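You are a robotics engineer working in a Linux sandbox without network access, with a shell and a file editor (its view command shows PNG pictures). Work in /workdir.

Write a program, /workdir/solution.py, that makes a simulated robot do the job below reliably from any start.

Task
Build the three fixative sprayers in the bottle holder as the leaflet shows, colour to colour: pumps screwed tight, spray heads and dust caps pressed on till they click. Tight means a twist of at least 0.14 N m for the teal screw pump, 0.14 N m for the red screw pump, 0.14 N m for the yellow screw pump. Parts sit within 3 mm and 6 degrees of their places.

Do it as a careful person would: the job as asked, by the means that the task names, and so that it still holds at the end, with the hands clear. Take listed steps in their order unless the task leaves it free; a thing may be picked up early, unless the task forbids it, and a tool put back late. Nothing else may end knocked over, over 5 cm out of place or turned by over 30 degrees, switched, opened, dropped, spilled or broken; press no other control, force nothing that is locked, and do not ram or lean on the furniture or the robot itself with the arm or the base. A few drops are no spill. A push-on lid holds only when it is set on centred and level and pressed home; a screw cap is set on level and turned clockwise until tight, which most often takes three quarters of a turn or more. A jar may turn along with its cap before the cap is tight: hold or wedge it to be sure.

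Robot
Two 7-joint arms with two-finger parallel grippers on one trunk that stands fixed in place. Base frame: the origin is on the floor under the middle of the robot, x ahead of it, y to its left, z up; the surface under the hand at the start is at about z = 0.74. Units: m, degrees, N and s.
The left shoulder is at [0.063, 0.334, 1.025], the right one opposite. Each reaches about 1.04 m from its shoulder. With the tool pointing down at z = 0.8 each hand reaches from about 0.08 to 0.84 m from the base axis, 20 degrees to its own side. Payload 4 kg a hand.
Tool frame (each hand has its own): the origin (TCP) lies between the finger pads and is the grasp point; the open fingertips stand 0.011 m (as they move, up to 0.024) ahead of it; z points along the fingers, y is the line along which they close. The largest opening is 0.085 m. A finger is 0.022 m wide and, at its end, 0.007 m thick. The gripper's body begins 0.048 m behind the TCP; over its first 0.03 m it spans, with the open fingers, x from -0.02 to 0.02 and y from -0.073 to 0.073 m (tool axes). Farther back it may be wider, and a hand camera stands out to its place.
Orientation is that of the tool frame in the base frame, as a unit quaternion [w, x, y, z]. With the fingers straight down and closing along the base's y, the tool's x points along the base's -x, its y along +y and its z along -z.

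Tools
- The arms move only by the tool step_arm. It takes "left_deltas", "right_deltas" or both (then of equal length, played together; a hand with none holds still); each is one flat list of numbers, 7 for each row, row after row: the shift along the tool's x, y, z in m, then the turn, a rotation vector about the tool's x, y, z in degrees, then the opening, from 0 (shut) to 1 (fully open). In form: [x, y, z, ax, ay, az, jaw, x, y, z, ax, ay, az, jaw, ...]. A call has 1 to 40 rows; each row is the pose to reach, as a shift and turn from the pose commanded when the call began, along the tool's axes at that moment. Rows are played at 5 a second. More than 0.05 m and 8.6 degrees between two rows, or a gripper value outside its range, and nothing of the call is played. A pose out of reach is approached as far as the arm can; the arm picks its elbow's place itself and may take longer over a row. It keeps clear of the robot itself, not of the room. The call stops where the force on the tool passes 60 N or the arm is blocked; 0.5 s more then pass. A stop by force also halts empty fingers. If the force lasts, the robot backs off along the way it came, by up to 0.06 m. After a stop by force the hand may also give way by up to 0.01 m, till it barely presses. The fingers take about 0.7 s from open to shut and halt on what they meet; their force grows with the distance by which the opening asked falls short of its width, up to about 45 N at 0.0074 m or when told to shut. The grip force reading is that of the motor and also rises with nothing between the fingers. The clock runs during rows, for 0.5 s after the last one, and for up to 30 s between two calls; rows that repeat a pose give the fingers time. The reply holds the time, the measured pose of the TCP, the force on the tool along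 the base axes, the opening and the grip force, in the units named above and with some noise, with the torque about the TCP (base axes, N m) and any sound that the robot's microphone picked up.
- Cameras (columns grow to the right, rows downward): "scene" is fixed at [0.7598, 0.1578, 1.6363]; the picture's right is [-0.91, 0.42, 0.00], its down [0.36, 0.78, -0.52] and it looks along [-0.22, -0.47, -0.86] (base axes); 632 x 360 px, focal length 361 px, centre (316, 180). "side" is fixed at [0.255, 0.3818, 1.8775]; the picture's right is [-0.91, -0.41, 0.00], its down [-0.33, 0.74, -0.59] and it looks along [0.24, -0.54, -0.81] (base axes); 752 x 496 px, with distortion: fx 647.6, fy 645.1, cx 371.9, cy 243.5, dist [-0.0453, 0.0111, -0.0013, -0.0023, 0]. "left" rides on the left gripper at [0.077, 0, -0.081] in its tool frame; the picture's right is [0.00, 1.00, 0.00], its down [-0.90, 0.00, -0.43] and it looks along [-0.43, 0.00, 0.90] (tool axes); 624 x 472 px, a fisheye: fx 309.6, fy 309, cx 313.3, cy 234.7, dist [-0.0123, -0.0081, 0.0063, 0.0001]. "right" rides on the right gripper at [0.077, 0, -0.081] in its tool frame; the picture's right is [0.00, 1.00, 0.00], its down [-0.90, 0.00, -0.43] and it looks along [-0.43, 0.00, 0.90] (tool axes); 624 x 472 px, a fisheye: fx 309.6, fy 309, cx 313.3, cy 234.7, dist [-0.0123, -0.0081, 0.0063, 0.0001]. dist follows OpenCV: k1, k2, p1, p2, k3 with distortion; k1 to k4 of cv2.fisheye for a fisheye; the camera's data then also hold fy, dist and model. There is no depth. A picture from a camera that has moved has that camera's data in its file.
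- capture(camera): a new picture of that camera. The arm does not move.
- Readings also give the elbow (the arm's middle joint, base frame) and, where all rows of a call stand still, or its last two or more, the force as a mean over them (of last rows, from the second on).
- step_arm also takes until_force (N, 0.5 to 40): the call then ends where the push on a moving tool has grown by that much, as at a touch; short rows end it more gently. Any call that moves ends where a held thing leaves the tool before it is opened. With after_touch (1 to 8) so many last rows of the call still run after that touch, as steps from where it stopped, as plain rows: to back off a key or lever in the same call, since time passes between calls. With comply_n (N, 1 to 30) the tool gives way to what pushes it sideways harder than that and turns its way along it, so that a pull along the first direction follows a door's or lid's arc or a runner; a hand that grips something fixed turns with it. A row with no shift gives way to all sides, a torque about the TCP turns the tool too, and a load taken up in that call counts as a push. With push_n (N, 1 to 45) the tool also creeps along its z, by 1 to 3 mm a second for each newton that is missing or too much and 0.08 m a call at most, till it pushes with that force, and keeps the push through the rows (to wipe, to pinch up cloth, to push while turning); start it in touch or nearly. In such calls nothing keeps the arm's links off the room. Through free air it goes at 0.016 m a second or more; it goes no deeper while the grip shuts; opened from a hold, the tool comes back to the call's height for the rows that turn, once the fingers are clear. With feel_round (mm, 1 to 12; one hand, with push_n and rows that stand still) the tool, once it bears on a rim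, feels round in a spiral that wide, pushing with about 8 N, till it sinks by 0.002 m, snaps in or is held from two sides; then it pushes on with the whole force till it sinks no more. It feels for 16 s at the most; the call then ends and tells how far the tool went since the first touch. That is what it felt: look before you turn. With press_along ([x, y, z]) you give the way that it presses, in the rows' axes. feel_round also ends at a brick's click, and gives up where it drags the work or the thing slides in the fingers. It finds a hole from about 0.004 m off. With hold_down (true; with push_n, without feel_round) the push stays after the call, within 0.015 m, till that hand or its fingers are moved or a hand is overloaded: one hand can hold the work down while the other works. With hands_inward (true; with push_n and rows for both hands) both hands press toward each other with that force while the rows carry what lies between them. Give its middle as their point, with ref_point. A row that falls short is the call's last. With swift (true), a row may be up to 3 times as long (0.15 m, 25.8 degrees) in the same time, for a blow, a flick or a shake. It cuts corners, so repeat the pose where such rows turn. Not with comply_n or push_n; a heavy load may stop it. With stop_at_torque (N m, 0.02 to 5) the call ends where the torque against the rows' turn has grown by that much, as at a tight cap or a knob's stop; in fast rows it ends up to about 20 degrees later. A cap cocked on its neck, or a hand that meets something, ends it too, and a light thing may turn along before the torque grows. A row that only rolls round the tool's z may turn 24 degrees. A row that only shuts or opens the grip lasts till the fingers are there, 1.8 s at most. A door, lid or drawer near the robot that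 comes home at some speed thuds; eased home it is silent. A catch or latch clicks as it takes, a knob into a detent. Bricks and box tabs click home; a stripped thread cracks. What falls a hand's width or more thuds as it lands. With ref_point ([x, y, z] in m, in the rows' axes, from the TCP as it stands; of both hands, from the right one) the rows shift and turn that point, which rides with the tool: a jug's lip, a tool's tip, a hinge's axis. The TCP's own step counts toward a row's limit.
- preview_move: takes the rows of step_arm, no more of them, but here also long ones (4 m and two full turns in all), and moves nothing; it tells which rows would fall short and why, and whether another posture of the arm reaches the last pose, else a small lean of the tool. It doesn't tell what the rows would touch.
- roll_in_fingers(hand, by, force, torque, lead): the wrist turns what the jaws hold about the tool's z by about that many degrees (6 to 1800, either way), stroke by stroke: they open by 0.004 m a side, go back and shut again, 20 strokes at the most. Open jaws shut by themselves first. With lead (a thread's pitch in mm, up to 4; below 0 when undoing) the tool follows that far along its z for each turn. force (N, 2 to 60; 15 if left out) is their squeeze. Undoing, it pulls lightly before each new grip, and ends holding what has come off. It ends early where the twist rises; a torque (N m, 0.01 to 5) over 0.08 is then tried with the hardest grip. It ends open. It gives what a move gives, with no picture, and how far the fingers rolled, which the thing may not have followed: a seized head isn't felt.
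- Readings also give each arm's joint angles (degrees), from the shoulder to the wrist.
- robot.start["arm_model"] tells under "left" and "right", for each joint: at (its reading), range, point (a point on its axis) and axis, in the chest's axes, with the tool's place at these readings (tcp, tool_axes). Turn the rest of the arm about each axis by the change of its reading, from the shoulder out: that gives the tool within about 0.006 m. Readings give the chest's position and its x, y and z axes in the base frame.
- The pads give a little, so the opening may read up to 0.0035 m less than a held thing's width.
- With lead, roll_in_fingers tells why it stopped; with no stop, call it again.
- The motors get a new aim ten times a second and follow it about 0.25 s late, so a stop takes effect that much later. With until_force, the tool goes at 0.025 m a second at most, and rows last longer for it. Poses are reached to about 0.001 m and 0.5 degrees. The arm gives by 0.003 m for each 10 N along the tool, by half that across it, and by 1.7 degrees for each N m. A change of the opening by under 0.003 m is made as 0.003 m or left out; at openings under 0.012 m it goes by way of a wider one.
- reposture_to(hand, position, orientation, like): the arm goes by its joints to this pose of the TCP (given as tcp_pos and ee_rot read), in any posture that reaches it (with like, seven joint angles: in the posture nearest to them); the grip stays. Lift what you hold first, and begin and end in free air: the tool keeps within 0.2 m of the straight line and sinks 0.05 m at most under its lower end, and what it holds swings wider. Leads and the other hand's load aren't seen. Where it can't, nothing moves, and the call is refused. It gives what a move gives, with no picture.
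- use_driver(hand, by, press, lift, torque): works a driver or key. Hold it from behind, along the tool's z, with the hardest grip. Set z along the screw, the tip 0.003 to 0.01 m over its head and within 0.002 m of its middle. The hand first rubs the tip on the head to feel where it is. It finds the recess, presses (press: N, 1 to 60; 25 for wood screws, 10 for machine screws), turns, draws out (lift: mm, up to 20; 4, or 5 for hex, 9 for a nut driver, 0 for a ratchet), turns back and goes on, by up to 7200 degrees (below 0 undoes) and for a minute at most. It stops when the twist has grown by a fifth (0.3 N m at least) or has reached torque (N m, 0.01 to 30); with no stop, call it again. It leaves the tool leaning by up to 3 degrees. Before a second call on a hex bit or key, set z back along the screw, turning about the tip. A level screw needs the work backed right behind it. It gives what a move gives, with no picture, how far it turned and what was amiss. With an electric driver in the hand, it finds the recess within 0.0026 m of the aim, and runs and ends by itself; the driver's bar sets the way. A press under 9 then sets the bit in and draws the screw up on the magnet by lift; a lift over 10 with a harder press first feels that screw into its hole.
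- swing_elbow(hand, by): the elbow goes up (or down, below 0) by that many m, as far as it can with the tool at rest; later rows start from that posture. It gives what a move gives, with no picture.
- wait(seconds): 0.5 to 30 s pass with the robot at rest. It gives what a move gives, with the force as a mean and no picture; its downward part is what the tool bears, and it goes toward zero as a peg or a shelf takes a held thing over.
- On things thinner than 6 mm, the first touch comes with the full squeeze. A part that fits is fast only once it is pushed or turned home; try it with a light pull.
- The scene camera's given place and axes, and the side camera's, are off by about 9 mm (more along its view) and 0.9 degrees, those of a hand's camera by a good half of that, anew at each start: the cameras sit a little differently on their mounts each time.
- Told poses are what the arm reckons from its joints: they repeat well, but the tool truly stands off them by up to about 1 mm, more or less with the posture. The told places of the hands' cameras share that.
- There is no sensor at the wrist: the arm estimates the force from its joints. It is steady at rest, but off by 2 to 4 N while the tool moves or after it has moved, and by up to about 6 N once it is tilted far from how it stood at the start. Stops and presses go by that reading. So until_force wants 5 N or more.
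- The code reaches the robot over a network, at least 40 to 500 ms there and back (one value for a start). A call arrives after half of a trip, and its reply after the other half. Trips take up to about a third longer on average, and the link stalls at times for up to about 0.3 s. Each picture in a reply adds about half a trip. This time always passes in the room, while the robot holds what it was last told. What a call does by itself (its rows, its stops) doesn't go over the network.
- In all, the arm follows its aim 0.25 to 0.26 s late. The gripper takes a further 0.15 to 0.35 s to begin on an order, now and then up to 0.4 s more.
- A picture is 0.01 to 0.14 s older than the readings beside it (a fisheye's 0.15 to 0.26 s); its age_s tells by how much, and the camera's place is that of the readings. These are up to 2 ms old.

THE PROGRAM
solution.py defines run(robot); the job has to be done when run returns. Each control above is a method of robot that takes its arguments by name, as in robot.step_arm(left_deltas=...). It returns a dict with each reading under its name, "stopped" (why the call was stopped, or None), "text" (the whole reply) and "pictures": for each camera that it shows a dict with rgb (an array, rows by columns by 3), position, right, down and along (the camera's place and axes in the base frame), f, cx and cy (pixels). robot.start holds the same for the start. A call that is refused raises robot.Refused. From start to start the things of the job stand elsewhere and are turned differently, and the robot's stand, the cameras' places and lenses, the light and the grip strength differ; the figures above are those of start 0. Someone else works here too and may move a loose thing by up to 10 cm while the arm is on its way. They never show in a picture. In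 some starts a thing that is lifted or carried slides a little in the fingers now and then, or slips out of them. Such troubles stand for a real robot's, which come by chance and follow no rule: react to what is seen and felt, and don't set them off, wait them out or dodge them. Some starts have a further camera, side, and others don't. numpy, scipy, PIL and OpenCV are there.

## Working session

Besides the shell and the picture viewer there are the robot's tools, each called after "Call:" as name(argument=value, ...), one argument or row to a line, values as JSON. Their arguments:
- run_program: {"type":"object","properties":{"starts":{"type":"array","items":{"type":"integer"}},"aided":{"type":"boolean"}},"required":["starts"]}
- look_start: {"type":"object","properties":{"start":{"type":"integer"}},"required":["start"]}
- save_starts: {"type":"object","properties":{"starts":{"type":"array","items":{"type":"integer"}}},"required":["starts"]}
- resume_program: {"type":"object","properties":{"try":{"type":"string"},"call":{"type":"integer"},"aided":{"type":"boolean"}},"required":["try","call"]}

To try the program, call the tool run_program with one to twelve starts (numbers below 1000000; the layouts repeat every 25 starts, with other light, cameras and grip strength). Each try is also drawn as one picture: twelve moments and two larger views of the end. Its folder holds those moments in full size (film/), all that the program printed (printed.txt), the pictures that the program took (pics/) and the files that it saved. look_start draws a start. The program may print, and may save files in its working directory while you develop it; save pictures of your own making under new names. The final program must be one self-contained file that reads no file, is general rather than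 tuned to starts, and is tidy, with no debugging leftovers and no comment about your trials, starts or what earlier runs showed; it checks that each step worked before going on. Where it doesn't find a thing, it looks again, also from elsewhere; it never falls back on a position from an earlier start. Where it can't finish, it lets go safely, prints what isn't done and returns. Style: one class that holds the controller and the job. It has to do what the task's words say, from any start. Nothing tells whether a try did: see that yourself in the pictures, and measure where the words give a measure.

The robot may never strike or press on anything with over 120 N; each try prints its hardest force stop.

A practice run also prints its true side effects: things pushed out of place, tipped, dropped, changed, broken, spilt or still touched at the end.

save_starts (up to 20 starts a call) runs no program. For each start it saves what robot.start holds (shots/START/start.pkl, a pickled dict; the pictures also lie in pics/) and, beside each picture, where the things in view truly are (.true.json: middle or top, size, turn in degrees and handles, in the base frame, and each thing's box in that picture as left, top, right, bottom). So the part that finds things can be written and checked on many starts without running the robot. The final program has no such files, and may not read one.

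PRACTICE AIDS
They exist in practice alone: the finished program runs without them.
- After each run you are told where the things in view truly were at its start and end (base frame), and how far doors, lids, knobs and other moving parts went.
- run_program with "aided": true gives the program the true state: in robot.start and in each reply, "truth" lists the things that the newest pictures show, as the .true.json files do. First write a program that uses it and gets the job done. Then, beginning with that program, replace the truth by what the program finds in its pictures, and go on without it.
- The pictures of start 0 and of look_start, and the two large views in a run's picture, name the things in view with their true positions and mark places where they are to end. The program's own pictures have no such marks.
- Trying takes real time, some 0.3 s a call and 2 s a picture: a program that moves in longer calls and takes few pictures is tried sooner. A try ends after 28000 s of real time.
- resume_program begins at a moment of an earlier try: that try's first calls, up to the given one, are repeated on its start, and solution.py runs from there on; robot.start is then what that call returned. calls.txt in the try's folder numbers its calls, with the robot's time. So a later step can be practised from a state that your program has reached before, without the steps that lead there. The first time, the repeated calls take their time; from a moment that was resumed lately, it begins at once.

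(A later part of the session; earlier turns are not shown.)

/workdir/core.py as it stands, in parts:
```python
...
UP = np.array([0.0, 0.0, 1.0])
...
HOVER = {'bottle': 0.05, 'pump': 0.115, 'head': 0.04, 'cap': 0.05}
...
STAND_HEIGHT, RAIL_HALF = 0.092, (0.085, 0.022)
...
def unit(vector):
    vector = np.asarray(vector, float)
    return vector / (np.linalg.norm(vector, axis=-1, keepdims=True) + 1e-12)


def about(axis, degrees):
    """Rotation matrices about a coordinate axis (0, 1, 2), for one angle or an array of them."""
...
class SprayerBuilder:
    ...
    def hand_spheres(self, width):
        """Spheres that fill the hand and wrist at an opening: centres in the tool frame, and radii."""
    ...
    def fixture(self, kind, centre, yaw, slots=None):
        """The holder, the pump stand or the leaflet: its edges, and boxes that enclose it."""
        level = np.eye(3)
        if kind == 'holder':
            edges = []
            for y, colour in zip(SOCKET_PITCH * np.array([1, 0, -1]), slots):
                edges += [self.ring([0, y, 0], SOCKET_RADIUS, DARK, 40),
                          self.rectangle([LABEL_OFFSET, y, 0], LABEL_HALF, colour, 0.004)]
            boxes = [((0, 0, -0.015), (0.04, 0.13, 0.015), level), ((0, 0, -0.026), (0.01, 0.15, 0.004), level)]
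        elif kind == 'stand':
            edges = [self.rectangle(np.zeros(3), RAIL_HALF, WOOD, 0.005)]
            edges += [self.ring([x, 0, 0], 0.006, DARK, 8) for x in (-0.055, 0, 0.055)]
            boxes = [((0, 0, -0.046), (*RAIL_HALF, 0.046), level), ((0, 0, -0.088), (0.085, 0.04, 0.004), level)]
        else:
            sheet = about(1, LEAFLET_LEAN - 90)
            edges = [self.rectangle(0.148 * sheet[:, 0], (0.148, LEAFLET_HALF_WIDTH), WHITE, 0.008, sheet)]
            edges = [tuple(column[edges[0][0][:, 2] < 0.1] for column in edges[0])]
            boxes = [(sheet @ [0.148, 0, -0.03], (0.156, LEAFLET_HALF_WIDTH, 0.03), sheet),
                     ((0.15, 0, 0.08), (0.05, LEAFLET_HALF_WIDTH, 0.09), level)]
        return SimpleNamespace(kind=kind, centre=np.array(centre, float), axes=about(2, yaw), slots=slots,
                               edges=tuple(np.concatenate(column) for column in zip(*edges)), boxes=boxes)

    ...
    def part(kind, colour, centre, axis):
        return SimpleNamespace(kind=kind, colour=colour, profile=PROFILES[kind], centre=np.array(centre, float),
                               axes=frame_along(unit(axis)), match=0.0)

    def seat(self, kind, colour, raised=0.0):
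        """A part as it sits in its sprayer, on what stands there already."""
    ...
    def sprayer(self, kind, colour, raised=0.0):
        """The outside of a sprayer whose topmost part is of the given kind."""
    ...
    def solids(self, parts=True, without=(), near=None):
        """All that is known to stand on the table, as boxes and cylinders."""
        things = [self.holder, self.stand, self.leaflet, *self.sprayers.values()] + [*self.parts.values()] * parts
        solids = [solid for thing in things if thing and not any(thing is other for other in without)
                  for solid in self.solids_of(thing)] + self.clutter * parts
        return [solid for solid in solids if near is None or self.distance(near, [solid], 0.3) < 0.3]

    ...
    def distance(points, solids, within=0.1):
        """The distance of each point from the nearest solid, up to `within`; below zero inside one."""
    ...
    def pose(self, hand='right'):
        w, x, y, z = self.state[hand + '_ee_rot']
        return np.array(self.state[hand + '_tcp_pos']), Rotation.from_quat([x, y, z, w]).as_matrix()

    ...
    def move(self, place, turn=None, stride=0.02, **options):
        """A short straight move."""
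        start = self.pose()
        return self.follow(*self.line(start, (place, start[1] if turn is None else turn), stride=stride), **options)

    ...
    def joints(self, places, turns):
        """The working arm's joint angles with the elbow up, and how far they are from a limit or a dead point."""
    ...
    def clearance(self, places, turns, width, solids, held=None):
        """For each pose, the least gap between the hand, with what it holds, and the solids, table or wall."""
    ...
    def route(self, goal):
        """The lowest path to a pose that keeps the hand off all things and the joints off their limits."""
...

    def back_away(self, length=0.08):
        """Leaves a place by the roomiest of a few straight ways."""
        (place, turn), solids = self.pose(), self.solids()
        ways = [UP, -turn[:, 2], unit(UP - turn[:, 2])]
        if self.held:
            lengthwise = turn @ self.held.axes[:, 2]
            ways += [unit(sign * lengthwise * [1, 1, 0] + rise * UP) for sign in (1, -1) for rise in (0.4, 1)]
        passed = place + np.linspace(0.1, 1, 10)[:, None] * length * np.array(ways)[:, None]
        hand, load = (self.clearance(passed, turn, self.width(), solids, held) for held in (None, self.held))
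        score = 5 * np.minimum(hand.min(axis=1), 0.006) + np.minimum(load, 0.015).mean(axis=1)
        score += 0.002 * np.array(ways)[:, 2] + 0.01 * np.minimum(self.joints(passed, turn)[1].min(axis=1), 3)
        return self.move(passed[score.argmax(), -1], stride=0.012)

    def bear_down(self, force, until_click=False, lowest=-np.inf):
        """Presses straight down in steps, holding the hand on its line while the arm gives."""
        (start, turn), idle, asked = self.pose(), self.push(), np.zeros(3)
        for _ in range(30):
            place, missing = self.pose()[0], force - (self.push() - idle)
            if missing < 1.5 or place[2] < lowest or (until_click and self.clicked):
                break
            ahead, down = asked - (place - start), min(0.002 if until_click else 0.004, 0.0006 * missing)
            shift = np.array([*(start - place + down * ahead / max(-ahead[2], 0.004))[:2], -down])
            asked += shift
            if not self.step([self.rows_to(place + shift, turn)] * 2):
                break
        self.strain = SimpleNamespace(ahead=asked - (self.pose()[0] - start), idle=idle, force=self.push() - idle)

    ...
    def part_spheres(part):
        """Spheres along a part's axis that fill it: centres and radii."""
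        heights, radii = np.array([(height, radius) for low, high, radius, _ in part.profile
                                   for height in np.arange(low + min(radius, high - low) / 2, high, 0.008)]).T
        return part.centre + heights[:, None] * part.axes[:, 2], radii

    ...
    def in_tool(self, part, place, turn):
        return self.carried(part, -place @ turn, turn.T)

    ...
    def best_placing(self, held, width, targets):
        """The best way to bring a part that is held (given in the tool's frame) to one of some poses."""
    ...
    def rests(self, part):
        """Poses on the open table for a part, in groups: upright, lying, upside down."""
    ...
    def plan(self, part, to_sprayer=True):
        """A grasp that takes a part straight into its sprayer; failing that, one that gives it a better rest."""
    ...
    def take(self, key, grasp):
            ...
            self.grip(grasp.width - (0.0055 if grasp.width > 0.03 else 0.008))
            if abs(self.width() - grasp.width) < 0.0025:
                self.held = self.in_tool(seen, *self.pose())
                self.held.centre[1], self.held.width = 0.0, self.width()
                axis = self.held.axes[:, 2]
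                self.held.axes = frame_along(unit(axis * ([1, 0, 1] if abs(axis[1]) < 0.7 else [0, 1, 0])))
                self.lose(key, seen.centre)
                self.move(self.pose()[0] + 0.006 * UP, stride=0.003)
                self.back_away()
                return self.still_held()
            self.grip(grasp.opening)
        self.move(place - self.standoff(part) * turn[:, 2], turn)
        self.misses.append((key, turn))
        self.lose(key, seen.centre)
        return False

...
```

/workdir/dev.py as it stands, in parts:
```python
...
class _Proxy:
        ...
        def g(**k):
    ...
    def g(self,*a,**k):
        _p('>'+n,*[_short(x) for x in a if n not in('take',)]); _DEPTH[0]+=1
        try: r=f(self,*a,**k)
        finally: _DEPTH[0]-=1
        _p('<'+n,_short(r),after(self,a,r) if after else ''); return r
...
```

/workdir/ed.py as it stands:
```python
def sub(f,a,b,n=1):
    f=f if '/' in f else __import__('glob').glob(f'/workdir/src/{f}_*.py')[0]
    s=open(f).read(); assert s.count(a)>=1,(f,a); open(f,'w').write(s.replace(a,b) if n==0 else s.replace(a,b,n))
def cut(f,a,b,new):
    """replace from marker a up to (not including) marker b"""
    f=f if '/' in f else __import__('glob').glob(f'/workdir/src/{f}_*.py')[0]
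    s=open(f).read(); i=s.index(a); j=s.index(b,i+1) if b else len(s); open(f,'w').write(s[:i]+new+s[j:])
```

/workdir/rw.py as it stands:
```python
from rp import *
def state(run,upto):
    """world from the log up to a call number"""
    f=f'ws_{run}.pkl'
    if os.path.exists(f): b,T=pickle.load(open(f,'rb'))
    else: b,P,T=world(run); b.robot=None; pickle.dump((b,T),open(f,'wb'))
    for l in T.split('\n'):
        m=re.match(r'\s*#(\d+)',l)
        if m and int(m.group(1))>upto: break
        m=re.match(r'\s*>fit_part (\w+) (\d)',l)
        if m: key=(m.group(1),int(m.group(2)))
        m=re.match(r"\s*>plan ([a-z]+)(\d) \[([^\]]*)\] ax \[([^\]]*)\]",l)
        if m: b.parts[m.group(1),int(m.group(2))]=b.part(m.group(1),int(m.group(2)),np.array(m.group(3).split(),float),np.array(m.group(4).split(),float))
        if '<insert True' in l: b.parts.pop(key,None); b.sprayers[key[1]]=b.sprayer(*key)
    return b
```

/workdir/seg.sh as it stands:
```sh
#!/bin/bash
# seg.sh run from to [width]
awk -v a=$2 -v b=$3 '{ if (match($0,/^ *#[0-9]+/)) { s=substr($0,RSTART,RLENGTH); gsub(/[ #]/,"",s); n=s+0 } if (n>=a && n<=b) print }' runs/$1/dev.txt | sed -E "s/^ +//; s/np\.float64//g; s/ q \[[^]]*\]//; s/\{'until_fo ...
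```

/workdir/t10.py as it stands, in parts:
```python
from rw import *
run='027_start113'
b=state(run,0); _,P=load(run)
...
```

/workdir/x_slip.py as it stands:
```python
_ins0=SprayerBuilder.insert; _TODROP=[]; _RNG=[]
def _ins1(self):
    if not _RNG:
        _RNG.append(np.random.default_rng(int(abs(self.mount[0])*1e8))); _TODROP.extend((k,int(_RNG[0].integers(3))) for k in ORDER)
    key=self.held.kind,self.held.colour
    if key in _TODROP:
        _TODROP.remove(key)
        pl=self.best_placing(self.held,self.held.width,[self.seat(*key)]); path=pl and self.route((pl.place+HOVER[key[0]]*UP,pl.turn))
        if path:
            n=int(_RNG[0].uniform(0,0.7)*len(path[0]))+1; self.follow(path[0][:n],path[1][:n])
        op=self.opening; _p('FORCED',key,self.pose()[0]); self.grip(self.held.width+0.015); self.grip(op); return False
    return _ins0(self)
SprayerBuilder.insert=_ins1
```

View /workdir/m1.png

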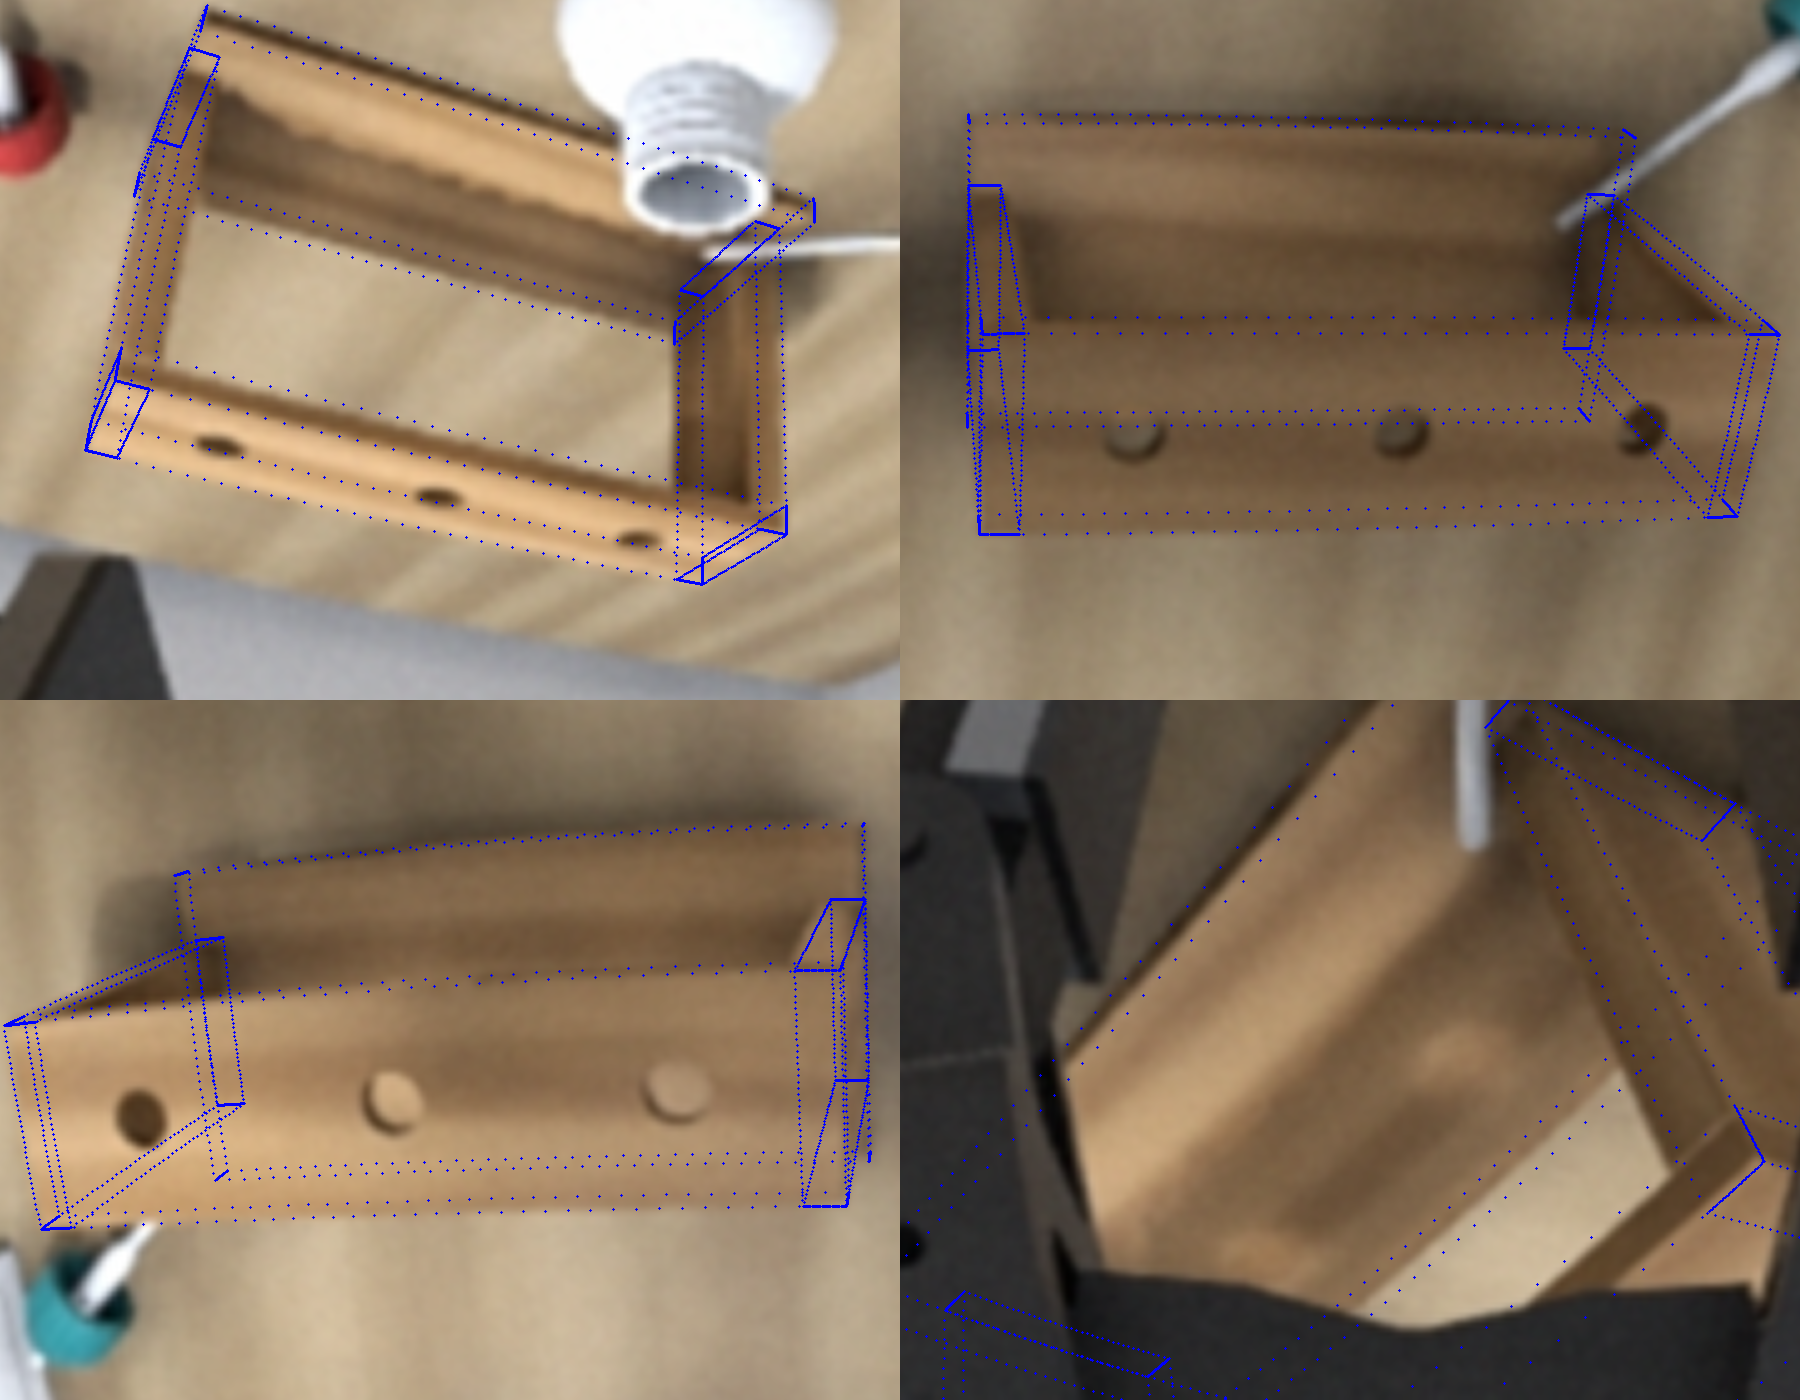

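```bash
cd /workdir && rm -rf src_c6 && cp -r src src_c6 && python3 - <<'E'
from ed import *
sub('c',"""            boxes = [((0, 0, -0.046), (*RAIL_HALF, 0.046), level), ((0, 0, -0.088), (0.085, 0.04, 0.004), level)]
""","""            boxes = [((0, 0, -0.012), (*RAIL_HALF, 0.012), level), ((0, 0, -0.088), (0.085, 0.04, 0.004), level)]
            boxes += [((x, 0, -0.046), (0.007, RAIL_HALF[1], 0.046), level) for x in (-0.078, 0.078)]
""")
cut('e','    def back_away(','    def bear_down(','''    def way_out(self, place, turn, held, solids, length=0.08):
        """The roomiest straight way for the hand and its part to a spot from which both can rise.

        Gives the way's end, and the least gap on it.
        """
        slopes = about(2, np.arange(0, 360, 22.5))[:, None] @ about(1, [20, 40, 60, 78])
        ways, shares = np.array([UP, *slopes[..., 2].reshape(-1, 3)]), np.linspace(0.1, 1, 10)[:, None]
        out = place + shares * length * ways[:, None]
        passed = np.concatenate([out, out[:, -1:] + shares[1::2] * length * UP], axis=1)
        hand, both = (self.clearance(passed, turn, held.width, solids, load) for load in (None, held))
        score = 5 * np.minimum(hand.min(axis=1), 0.006) + 5 * np.minimum(both.min(axis=1), 0.006)
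        score += np.minimum(both, 0.015).mean(axis=1) + 0.003 * ways[:, 2]
        score += 0.01 * np.minimum(self.joints(out, turn)[1].min(axis=1), 3)
        return out[score.argmax(), -1], both[score.argmax()].min()

''')
sub('g',"""                self.back_away()
""","""                self.move(self.way_out(*self.pose(), self.held, self.solids(near=place))[0], stride=0.012)
""")
E
grep -n back_away src/*.py dev.py x_slip.py; rm -f ws_*.pkl
cat > t11.py <<'E'
"""MC: pumps near the stand; contact with the true stand on the way out and on the route"""
from rw import *
rng=np.random.default_rng(int(sys.argv[1])); N=int(sys.argv[2]); t0=time.time(); out=[]
def exact(S): return [(S.centre+S.axes@m,S.axes,np.array(h)) for m,h in [((0,0,-0.005),(0.085,0.022,0.005)),((0.08,0,-0.046),(0.005,0.022,0.046)),((-0.08,0,-0.046),(0.005,0.022,0.046)),((0,0,-0.088),(0.085,0.04,0.004))]]
def fine(b,places,turns,held,E):
    C,R=b.hand_spheres(held.width); c,r=b.part_spheres(held); C=np.vstack([C,c]); R=np.concatenate([R,r])
    pts=places[:,None]+C@turns.swapaxes(-1,-2)
    pts=np.concatenate([pts[:-1]+s*(pts[1:]-pts[:-1]) for s in np.linspace(0,1,12)])
    return (b.distance(pts,E)-R).min()
def setpose(b,p,t,w):
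    x,y,z,ww=Rotation.from_matrix(t).as_quat(); b.state=dict(b.state,right_tcp_pos=p,right_ee_rot=[ww,x,y,z],right_width=w); b.opening=w-0.008
def trial(b,p,tag):
    E=exact(b.stand); key=(p.kind,p.colour); b.parts[key]=p; b.held=None; g=b.plan(p)
    if not g: return print(tag,'no grasp')
    held=b.in_tool(p,g.place,g.turn); held.width=g.width; b.parts.pop(key); b.held=held
    s=g.place+0.006*UP; t1=time.time(); end,gap=b.way_out(s,g.turn,held,b.solids(near=s)); t1=time.time()-t1
    f1=fine(b,np.linspace(s,end,5),np.array([g.turn]*5),held,E)
    setpose(b,end,g.turn,g.width)
    pl=b.best_placing(held,g.width,[b.seat(*key)]) if g.direct else next(filter(None,(b.best_placing(held,g.width,t) for t in b.rests(held))),None)
    path=pl and b.route((pl.place+(HOVER[p.kind] if g.direct else .05)*UP,pl.turn))
    f2=fine(b,np.vstack([end,path[0]]),np.array([g.turn,*path[1]]),held,E) if path else np.nan
    out.append((gap,f1,f2))
    if not min(gap,f1)>0.002 or not f2>0.002 or N==0: print(tag,g.direct,f'gap {gap*1e3:.1f} true {f1*1e3:.1f} route {f2*1e3:.1f} way',((end-s)/.08).round(2),'s',(((p.centre-b.stand.centre)@b.stand.axes)[:2]*1000).round(),(p.axes[:,2]@b.stand.axes).round(1),f'{t1:.2f}s')
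if N==0:
    for run in sorted(glob.glob('runs/027_*')):
        for c in range(3):
            b=state(run[5:],0)
            for cc in range(3): b.parts.pop(('bottle',cc)); b.sprayers[cc]=b.sprayer('bottle',cc)
            if ('pump',c) in b.parts: trial(b,b.parts['pump',c],f'{run[-3:]} {c}')
for i in range(N):
    run='027_start'+str(rng.choice([100,102,103,105,107,111,113,114,118,120])); b=state(run,0); c=0
    for cc in range(3): b.parts.pop(('bottle',cc)); b.sprayers[cc]=b.sprayer('bottle',cc)
    b.parts.pop(('pump',c),None); S=b.solids()
    while True:
        p=b.part('pump',c,[*(b.stand.centre[:2]+rng.uniform(-.17,.17,2)),b.table+.0145],unit(about(2,rng.uniform(0,360))[:,0]+.02*UP)); C,r=b.part_spheres(p)
        if (b.distance(C,S)-r).min()>0.0005 and (b.distance(C,exact(b.stand))-r).min()<0.015: break
    trial(b,p,run[-3:])
o=np.array(out); print(len(o),'contacts out',(o[:,1]<0).sum(),'route',(o[:,2]<0).sum(),'no route',np.isnan(o[:,2]).sum(),time.time()-t0)
E
nproc; python3 t11.py 0 0
```

```text
2
100 0 False gap 6.4 true 40.0 route 40.0 way [ 0.   -0.87  0.5 ] s [-84. 399.] [-0.  1.  0.] 0.28s
100 1 True gap 13.7 true 10.6 route 40.0 way [0. 0. 1.] s [-48.  94.] [-1.   0.2  0. ] 0.26s
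100 2 True gap 20.5 true 18.1 route 40.0 way [0. 0. 1.] s [-152.  -90.] [-0.6  0.8  0. ] 0.12s
102 0 True gap 12.0 true 40.0 route 40.0 way [0. 0. 1.] s [ 68. 177.] [-1.   0.1  0. ] 0.32s
102 1 False gap 9.1 true 6.8 route 28.9 way [ 0.   -0.64  0.77] s [ -2. -82.] [-0.4 -0.9  0. ] 0.15s
102 2 True gap 9.8 true 40.0 route 40.0 way [0.34 0.   0.94] s [ 29. 254.] [-0.  1.  0.] 0.35s
103 0 False gap 12.1 true 9.8 route 31.9 way [0.13 0.32 0.94] s [117.  26.] [-1.   0.2  0. ] 0.21s
103 1 True gap 20.5 true 13.7 route 22.3 way [0. 0. 1.] s [-109.   57.] [-0.  1.  0.] 0.37s
103 2 True gap 30.9 true 26.5 route 40.0 way [0. 0. 1.] s [-93. -89.] [-1.  -0.2  0. ] 0.16s
105 0 False gap 9.4 true 40.0 route 40.0 way [0.34 0.   0.94] s [ 92. 199.] [0.9 0.5 0. ] 0.30s
105 1 True gap 33.2 true 40.0 route 40.0 way [0. 0. 1.] s [-163.  282.] [-0.3  0.9 -0. ] 0.20s
105 2 False gap 13.3 true 22.8 route 40.0 way [0. 0. 1.] s [ 99. 104.] [ 0.9 -0.5  0. ] 0.25s
107 0 False gap 12.6 true 28.1 route 37.4 way [-0.13 -0.32  0.94] s [-46. 139.] [-0.9  0.5  0. ] 0.32s
107 1 True gap 5.9 true 2.4 route 19.9 way [ 0.8  -0.33  0.5 ] s [-115.  -91.] [-0.5 -0.8  0. ] 0.10s
107 2 True gap 26.0 true 40.0 route 40.0 way [0. 0. 1.] s [138. 216.] [-0.3  1.   0. ] 0.25s
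111 0 False gap 9.0 true 6.3 route 33.6 way [ 0.   -0.34  0.94] s [ -43. -103.] [ 0.5 -0.9  0. ] 0.15s
111 1 True gap 18.8 true 31.3 route 40.0 way [0. 0. 1.] s [ 36. 154.] [-0.7 -0.7  0. ] 0.25s
111 2 False gap 14.4 true 8.3 route 39.2 way [ 0.25 -0.59  0.77] s [  4. -95.] [-0.2 -1.   0. ] 0.18s
113 0 False gap 6.1 true 1.5 route 40.0 way [-0.33  0.8   0.5 ] s [132.  73.] [0.8 0.6 0. ] 0.20s
113 1 False gap 21.3 true 21.3 route 21.8 way [0. 0. 1.] s [-124.   -8.] [ 0.4 -0.9  0. ] 0.20s
113 2 True gap 26.2 true 29.4 route 40.0 way [0. 0. 1.] s [-121.  131.] [ 1.  -0.3  0. ] 0.28s
114 0 False gap 11.1 true 40.0 route 40.0 way [0. 0. 1.] s [-101.  168.] [0.4 0.9 0. ] 0.38s
114 1 False gap 15.4 true 40.0 route 40.0 way [0.34 0.   0.94] s [ 36. 369.] [0.1 1.  0. ] 0.33s
114 2 True gap 12.2 true 40.0 route 40.0 way [-0.13  0.32  0.94] s [-190.  149.] [-0.9 -0.5  0. ] 0.21s
118 0 True gap 13.3 true 13.9 route 40.0 way [0. 0. 1.] s [ 95. 124.] [-0.5 -0.9  0. ] 0.30s
118 1 True gap 7.6 true 10.5 route 40.0 way [ 0.59 -0.25  0.77] s [-91. -88.] [-0.9 -0.5  0. ] 0.18s
118 2 True gap 6.2 true 38.3 route 40.0 way [-0.32  0.13  0.94] s [-127.  -78.] [ 0.5 -0.9  0. ] 0.34s
120 0 True gap 5.5 true 40.0 route 40.0 way [0. 0. 1.] s [ 29. 198.] [-1.  -0.2  0. ] 0.34s
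120 1 True gap 6.2 true 40.0 route 40.0 way [-0.34  0.    0.94] s [-183.  268.] [-0.9 -0.4  0. ] 0.24s
120 2 False gap 7.7 true -0.2 route 33.5 way [0.   0.34 0.94] s [71. 54.] [ 0.  -1.   0.1] 0.27s
30 contacts out 1 route 0 no route 0 126.93132901191711
```

```bash
cd /workdir && (OMP_NUM_THREADS=1 python3 t11.py 1 90 > o1.txt 2>&1 &) ; OMP_NUM_THREADS=1 timeout 560 python3 t11.py 2 90 > o2.txt 2>&1; sleep 10; cat o1.txt o2.txt
```

```text
118 False gap 0.2 true 6.2 route 7.2 way [-0.45  0.45  0.77] s [-61.  72.] [-0.4  0.9  0. ] 0.38s
114 False gap 3.1 true 0.6 route 24.8 way [ 0.32 -0.13  0.94] s [114.   6.] [0.7 0.7 0. ] 0.13s
120 True gap -3.2 true 2.6 route 1.9 way [0.   0.64 0.77] s [-18.  60.] [-0.  1.  0.] 0.33s
120 True gap 9.9 true 9.1 route nan way [-0.13 -0.32  0.94] s [-115.  -31.] [-0.9  0.4  0. ] 0.21s
102 True gap 5.8 true 1.5 route 40.0 way [ 0.33 -0.8   0.5 ] s [-124.  -74.] [-0.7 -0.7  0. ] 0.19s
90 contacts out 0 route 0 no route 1 101.49355340003967
103 False gap 5.2 true 1.6 route 35.2 way [ 0.45 -0.45  0.77] s [162.  39.] [0.9 0.5 0. ] 0.24s
105 False gap 11.1 true 5.5 route nan way [-0.61 -0.61  0.5 ] s [-16. -74.] [-0.4 -0.9  0. ] 0.16s
107 False gap 6.6 true 1.8 route 40.0 way [0.33 0.8  0.5 ] s [103.  40.] [-0.6 -0.8  0. ] 0.24s
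105 True gap -0.6 true 7.2 route nan way [-0.61  0.61  0.5 ] s [-22.  59.] [-0.2  1.   0. ] 0.30s
120 True gap 8.0 true 7.9 route nan way [-0.13  0.32  0.94] s [-124.    7.] [-0.7 -0.7  0. ] 0.23s
103 True gap 12.4 true 8.4 route nan way [-0.33 -0.8   0.5 ] s [ 42. -68.] [-0. -1.  0.] 0.21s
118 True gap 7.0 true 1.8 route 40.0 way [-0.64  0.    0.77] s [-138.   79.] [-0.6  0.8  0. ] 0.25s
90 contacts out 0 route 0 no route 4 105.23450922966003
```

```bash
cd /workdir && ./seg.sh 027_start107 83 245 | sed 's/ \[.hardest.*//' | grep -v '^#[0-9]* step [0-9]* [0-9.]* \[.*w 0.0851 $' | cut -c1-230 | head -150
```

```text
#83 step 7 185.5 [0.6141 -0.0608 0.8297] F [0.1 1.0 1.5] Tz -0.07 w 0.0221 
<put_down None 
<fit_part False 
>fit_part pump 0
>examine ('pump' 0)
#84 step 11 189.1 [0.5674 -0.0848 0.8254] F [0.8 0.9 1.2] Tz -0.02 w 0.0853 
#85 PIC 23
#86 step 19 193.8 [0.5393 -0.0546 0.8248] F [1.0 1.8 1.8] Tz -0.2 w 0.0853 
#87 PIC 24
#88 step 25 199.7 [0.5335 -0.0954 0.8259] F [2.0 3.9 1.0] Tz -0.08 w 0.0853 
#89 step 16 203.5 [0.5307 -0.1193 0.8253] F [2.2 0.2 0.2] Tz 0.08 w 0.0853 
#90 PIC 25
<examine True 
>plan pump0 [ 0.5551 -0.0923 0.7536] ax [-0.9 -0.44 0.03] m 0.87 | err [-1.4 -0.7 -0.5] tilt 88/88
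<plan pose [ 0.5501 -0.0947 0.7705] z [ 0.28 0.14 -0.95] x [0.85 0.42 0.31] w 0.029 open 0.047 gap 0.027 True 
>take
#91 step 26 210.9 [0.5334 -0.1037 0.8272] F [-0.9 1.9 1.6] Tz -0.09 w 0.0473 
#92 PIC 26
>confirm pump0 [ 0.5551 -0.0923 0.7536] ax [-0.9 -0.44 0.03] m 0.87 | err [-1.4 -0.7 -0.5] tilt 88/88 .
<confirm pump0 [ 0.5541 -0.0919 0.7536] ax [-0.9 -0.44 0.02] m 0.92 | err [-2.3 -0.3 0.1] tilt 89/88 
#93 step 12 uf8 214.2 [0.5475 -0.095 0.7772] F [0.6 0.6 1.9] Tz 0.02 w 0.0473 
#94 step 3 uf8 215.4 [0.5485 -0.0954 0.7707] F [1.1 1.3 1.8] Tz -0.04 w 0.0473 
#95 step 4 217.4 [0.5485 -0.0946 0.7708] F [0.1 2.0 2.5] Tz -0.1 w 0.0283 
#96 step 4 218.9 [0.5487 -0.0949 0.7763] F [2.5 0.4 0.4] Tz -0.04 w 0.0283 
#97 step 8 221.1 [0.5487 -0.0952 0.8567] F [1.2 3.7 -0.9] Tz -0.12 w 0.0283 
<take True 
>insert
#98 step 27 222.9 [0.5609 -0.1094 0.9446] F [1.1 1.4 0.7] Tz -0.11 w 0.0208 stopped in row 7 (right hand): the held thing left the tool; the commanded ['heard: thud']
<insert False 
<fit_part False 
>fit_part pump 0
>search ('pump' 0)
#99 step 23 229.2 [0.5609 -0.1776 0.9436] F [1.7 0.4 0.8] Tz 0.09 w 0.0853 
#100 PIC 27
#101 step 17 233.4 [0.5451 -0.109 0.9549] F [-0.3 2.6 2.7] Tz -0.13 w 0.0853 
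#102 PIC 28
#103 step 17 237.7 [0.5608 -0.0419 0.9435] F [-0.7 -0.4 1.8] Tz 0.01 w 0.0853 
#104 PIC 29
#105 step 24 243.4 [0.6507 -0.1988 0.9104] F [0.5 0.3 0.7] Tz 0.17 w 0.0853 
#106 PIC 30
#107 step 18 247.8 [0.5656 -0.0696 0.9087] F [2.2 1.3 1.0] Tz 0.01 w 0.0853 
#108 PIC 31
>find_parts [5] [1]
<find_parts None ['pump0 [ 0.2651 -0.2607 0.7545] ax [0.8 0.21 0.55] m 0.77 | err [-0.6 -4.3 -0.6] tilt 56/56']
>examine ('pump' 0)
#109 step 22 258.8 [0.2918 -0.2658 0.831] F [0.7 -0.5 2.5] Tz 0.08 w 0.0853 
#110 PIC 32
#111 step 25 264.6 [0.2816 -0.2867 0.8278] F [-1.0 -0.8 1.0] Tz -0.06 w 0.0853 
#112 step 15 268.3 [0.2745 -0.2979 0.8259] F [-0.1 0.9 3.1] Tz 0.02 w 0.0853 
#113 PIC 33
#114 step 19 272.9 [0.3026 -0.2512 0.8261] F [0.6 -0.3 2.3] Tz 0.1 w 0.0853 
#115 PIC 34
<examine True 
<search True 
>plan pump0 [ 0.2659 -0.2581 0.7546] ax [ 0.48 -0.79 0.38] m 0.44 | err [10.2 29.2 4.9] tilt 68/56
<plan pose [ 0.2709 -0.2632 0.7717] z [-0.28 0.28 -0.92] x [-0.39 0.84 0.38] w 0.029 open 0.047 gap 0.024 True 
>take
#116 step 19 278.8 [0.288 -0.2796 0.8268] F [-0.3 1.6 1.4] Tz 0.09 w 0.0473 
#117 PIC 35
>confirm pump0 [ 0.2659 -0.2581 0.7546] ax [ 0.48 -0.79 0.38] m 0.44 | err [10.2 29.2 4.9] tilt 68/56 .
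<confirm None 
<take False 
<fit_part False 
>fit_part pump 0
>search ('pump' 0)
#118 step 25 285.1 [0.2716 -0.3156 0.9169] F [1.4 1.2 0.5] Tz 0.03 w 0.0853 
#119 step 9 287.5 [0.2656 -0.3263 0.9437] F [0.2 2.0 1.4] Tz 0.0 w 0.0853 
#120 PIC 36
#121 step 25 293.4 [0.2654 -0.2055 0.9437] F [1.1 0.4 3.0] Tz -0.07 w 0.0853 
#122 step 5 295.0 [0.2663 -0.1897 0.9431] F [0.8 1.4 2.0] Tz -0.01 w 0.0853 
#123 PIC 37
#124 step 24 300.7 [0.3558 -0.3491 0.9096] F [-0.3 -2.4 3.2] Tz 0.02 w 0.0853 
#125 PIC 38
#126 step 18 305.2 [0.3571 -0.1677 0.9096] F [1.0 0.8 1.7] Tz 0.07 w 0.0853 
#127 PIC 39
>find_parts [4] [1]
<find_parts None ['pump0 [ 0.5926 -0.5155 0.7524] ax [-0.92 0.07 -0.39] m 0.46 | err [ 379.9 -254.6 26.3] tilt 113/56']
>examine ('pump' 0)
#128 step 15 323.8 [0.6226 -0.4725 0.8639] F [1.8 0.0 2.7] Tz 0.13 w 0.0853 
#129 PIC 40
#130 step 19 328.6 [0.5784 -0.4799 0.8247] F [0.8 2.2 0.6] Tz -0.22 w 0.0853 
#131 PIC 41
#132 step 24 334.3 [0.5375 -0.4946 0.8456] F [2.6 1.4 0.8] Tz -0.26 w 0.0853 
#133 step 23 339.6 [0.4981 -0.5087 0.8659] F [1.0 2.8 -0.2] Tz -0.3 w 0.0853 
#134 PIC 42
<examine False 
>find_parts [4] [1]
<find_parts None []
#135 step 18 360.4 [0.5802 -0.6001 1.0179] F [1.1 1.4 1.3] Tz 0.03 w 0.0853 
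#136 PIC 43
#137 step 11 363.5 [0.5797 -0.3501 1.0188] F [1.4 0.1 1.3] Tz 0.07 w 0.0853 
#138 PIC 44
#139 step 11 366.6 [0.5795 -0.0995 1.0187] F [-0.6 -0.1 2.6] Tz 0.01 w 0.0853 
#140 PIC 45
#141 step 17 370.8 [0.6002 -0.0507 1.0191] F [0.6 0.5 -0.1] Tz 0.0 w 0.0853 
#142 PIC 46
#143 step 11 373.9 [0.5996 -0.3297 1.0182] F [1.5 2.1 2.3] Tz 0.01 w 0.0853 
#144 PIC 47
#145 step 11 377.0 [0.5996 -0.6001 1.0194] F [1.0 1.4 4.5] Tz -0.08 w 0.0853 
#146 PIC 48
#147 step 17 381.2 [0.5805 -0.5499 1.0191] F [1.0 -0.1 2.1] Tz 0.04 w 0.0853 
#148 PIC 49
#149 step 11 384.3 [0.5791 -0.2798 1.0185] F [-0.4 1.7 0.5] Tz -0.04 w 0.0853 
#150 PIC 50
#151 step 11 387.4 [0.5603 -0.0202 1.0194] F [0.9 -0.4 0.9] Tz 0.0 w 0.0853 
#152 PIC 51
>find_parts [13] [1]
<find_parts None []
#153 step 25 408.7 [0.4377 -0.6397 0.9908] F [2.0 2.7 -0.6] Tz 0.0 w 0.0853 
#154 step 5 410.4 [0.4203 -0.72 0.9897] F [2.8 1.0 -0.3] Tz 0.0 w 0.0853 
#155 PIC 52
#156 step 11 413.4 [0.4196 -0.4698 0.9888] F [0.1 0.4 1.1] Tz 0.04 w 0.0853 
#157 PIC 53
#158 step 11 416.5 [0.4193 -0.2201 0.9883] F [0.8 -0.2 1.2] Tz 0.07 w 0.0853 
#159 PIC 54
#160 step 17 420.8 [0.4404 -0.1697 0.9891] F [-0.7 0.2 0.1] Tz -0.01 w 0.0853 
#161 PIC 55
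#162 step 12 424.0 [0.4406 -0.4508 0.9882] F [0.6 2.2 1.4] Tz 0.06 w 0.0853 
#163 PIC 56
#164 step 11 427.2 [0.4393 -0.7196 0.9891] F [0.6 3.3 1.3] Tz -0.18 w 0.0853 
#165 PIC 57
#166 step 17 431.5 [0.4204 -0.6696 0.9893] F [2.5 0.8 -0.3] Tz 0.03 w 0.0853 
#167 PIC 58
#168 step 11 434.6 [0.4199 -0.4 0.9888] F [1.5 -0.5 1.7] Tz 0.04 w 0.0853 
#169 PIC 59
#170 step 11 437.7 [0.3999 -0.14 0.9894] F [0.4 0.4 2.0] Tz -0.06 w 0.0853 
#171 PIC 60
>find_parts [22] [3]
<find_parts None ['head0 [ 0.5635 -0.3893 0.7462] ax [-0. -0. 1.] m 0.84 | err [-0.5 -0.3 -1.8] tilt 0/0' 'cap0 [ 0.573 -0.4792 0.7523] ax [-0. 0. 1.] m 0.93 | err [ 1. -
<search False 
<fit_part False 
>fit_part pump 0
>search ('pump' 0)
#172 step 25 459.8 [0.2813 -0.305 0.9493] F [2.3 0.8 2.7] Tz 0.02 w 0.0853 
#173 step 5 461.5 [0.2659 -0.3264 0.9434] F [2.6 2.7 2.7] Tz 0.06 w 0.0853 
#174 PIC 61
#175 step 25 467.4 [0.2661 -0.2049 0.9436] F [1.3 1.4 2.8] Tz 0.0 w 0.0853 
#176 step 5 469.0 [0.2662 -0.1908 0.9438] F [-0.4 0.7 0.9] Tz 0.07 w 0.0853 
#177 PIC 62
#178 step 24 474.6 [0.3552 -0.3483 0.9095] F [0.3 0.7 0.7] Tz 0.08 w 0.0853 
#179 PIC 63
#180 step 18 479.1 [0.3555 -0.1679 0.909] F [2.6 1.6 2.0] Tz 0.01 w 0.0853 
#181 PIC 64
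>find_parts [4] [3]
<find_parts None ['pump0 [ 0.5617 -0.4462 0.7714] ax [-0.49 0.81 -0.32] m 0.58 | err [ 335.9 -208.1 43.3] tilt 109/56' 'head0 [ 0.5638 -0.39 0.7472] ax [0. 0. 1.] m 0.93 
>examine ('pump' 0)
#182 step 20 498.6 [0.5833 -0.4781 0.8437] F [0.5 0.2 3.5] Tz 0.13 w 0.0853 
#183 PIC 65
#184 step 18 503.1 [0.5807 -0.4352 0.8506] F [0.6 1.1 -0.3] Tz -0.11 w 0.0853 
#185 PIC 66
```

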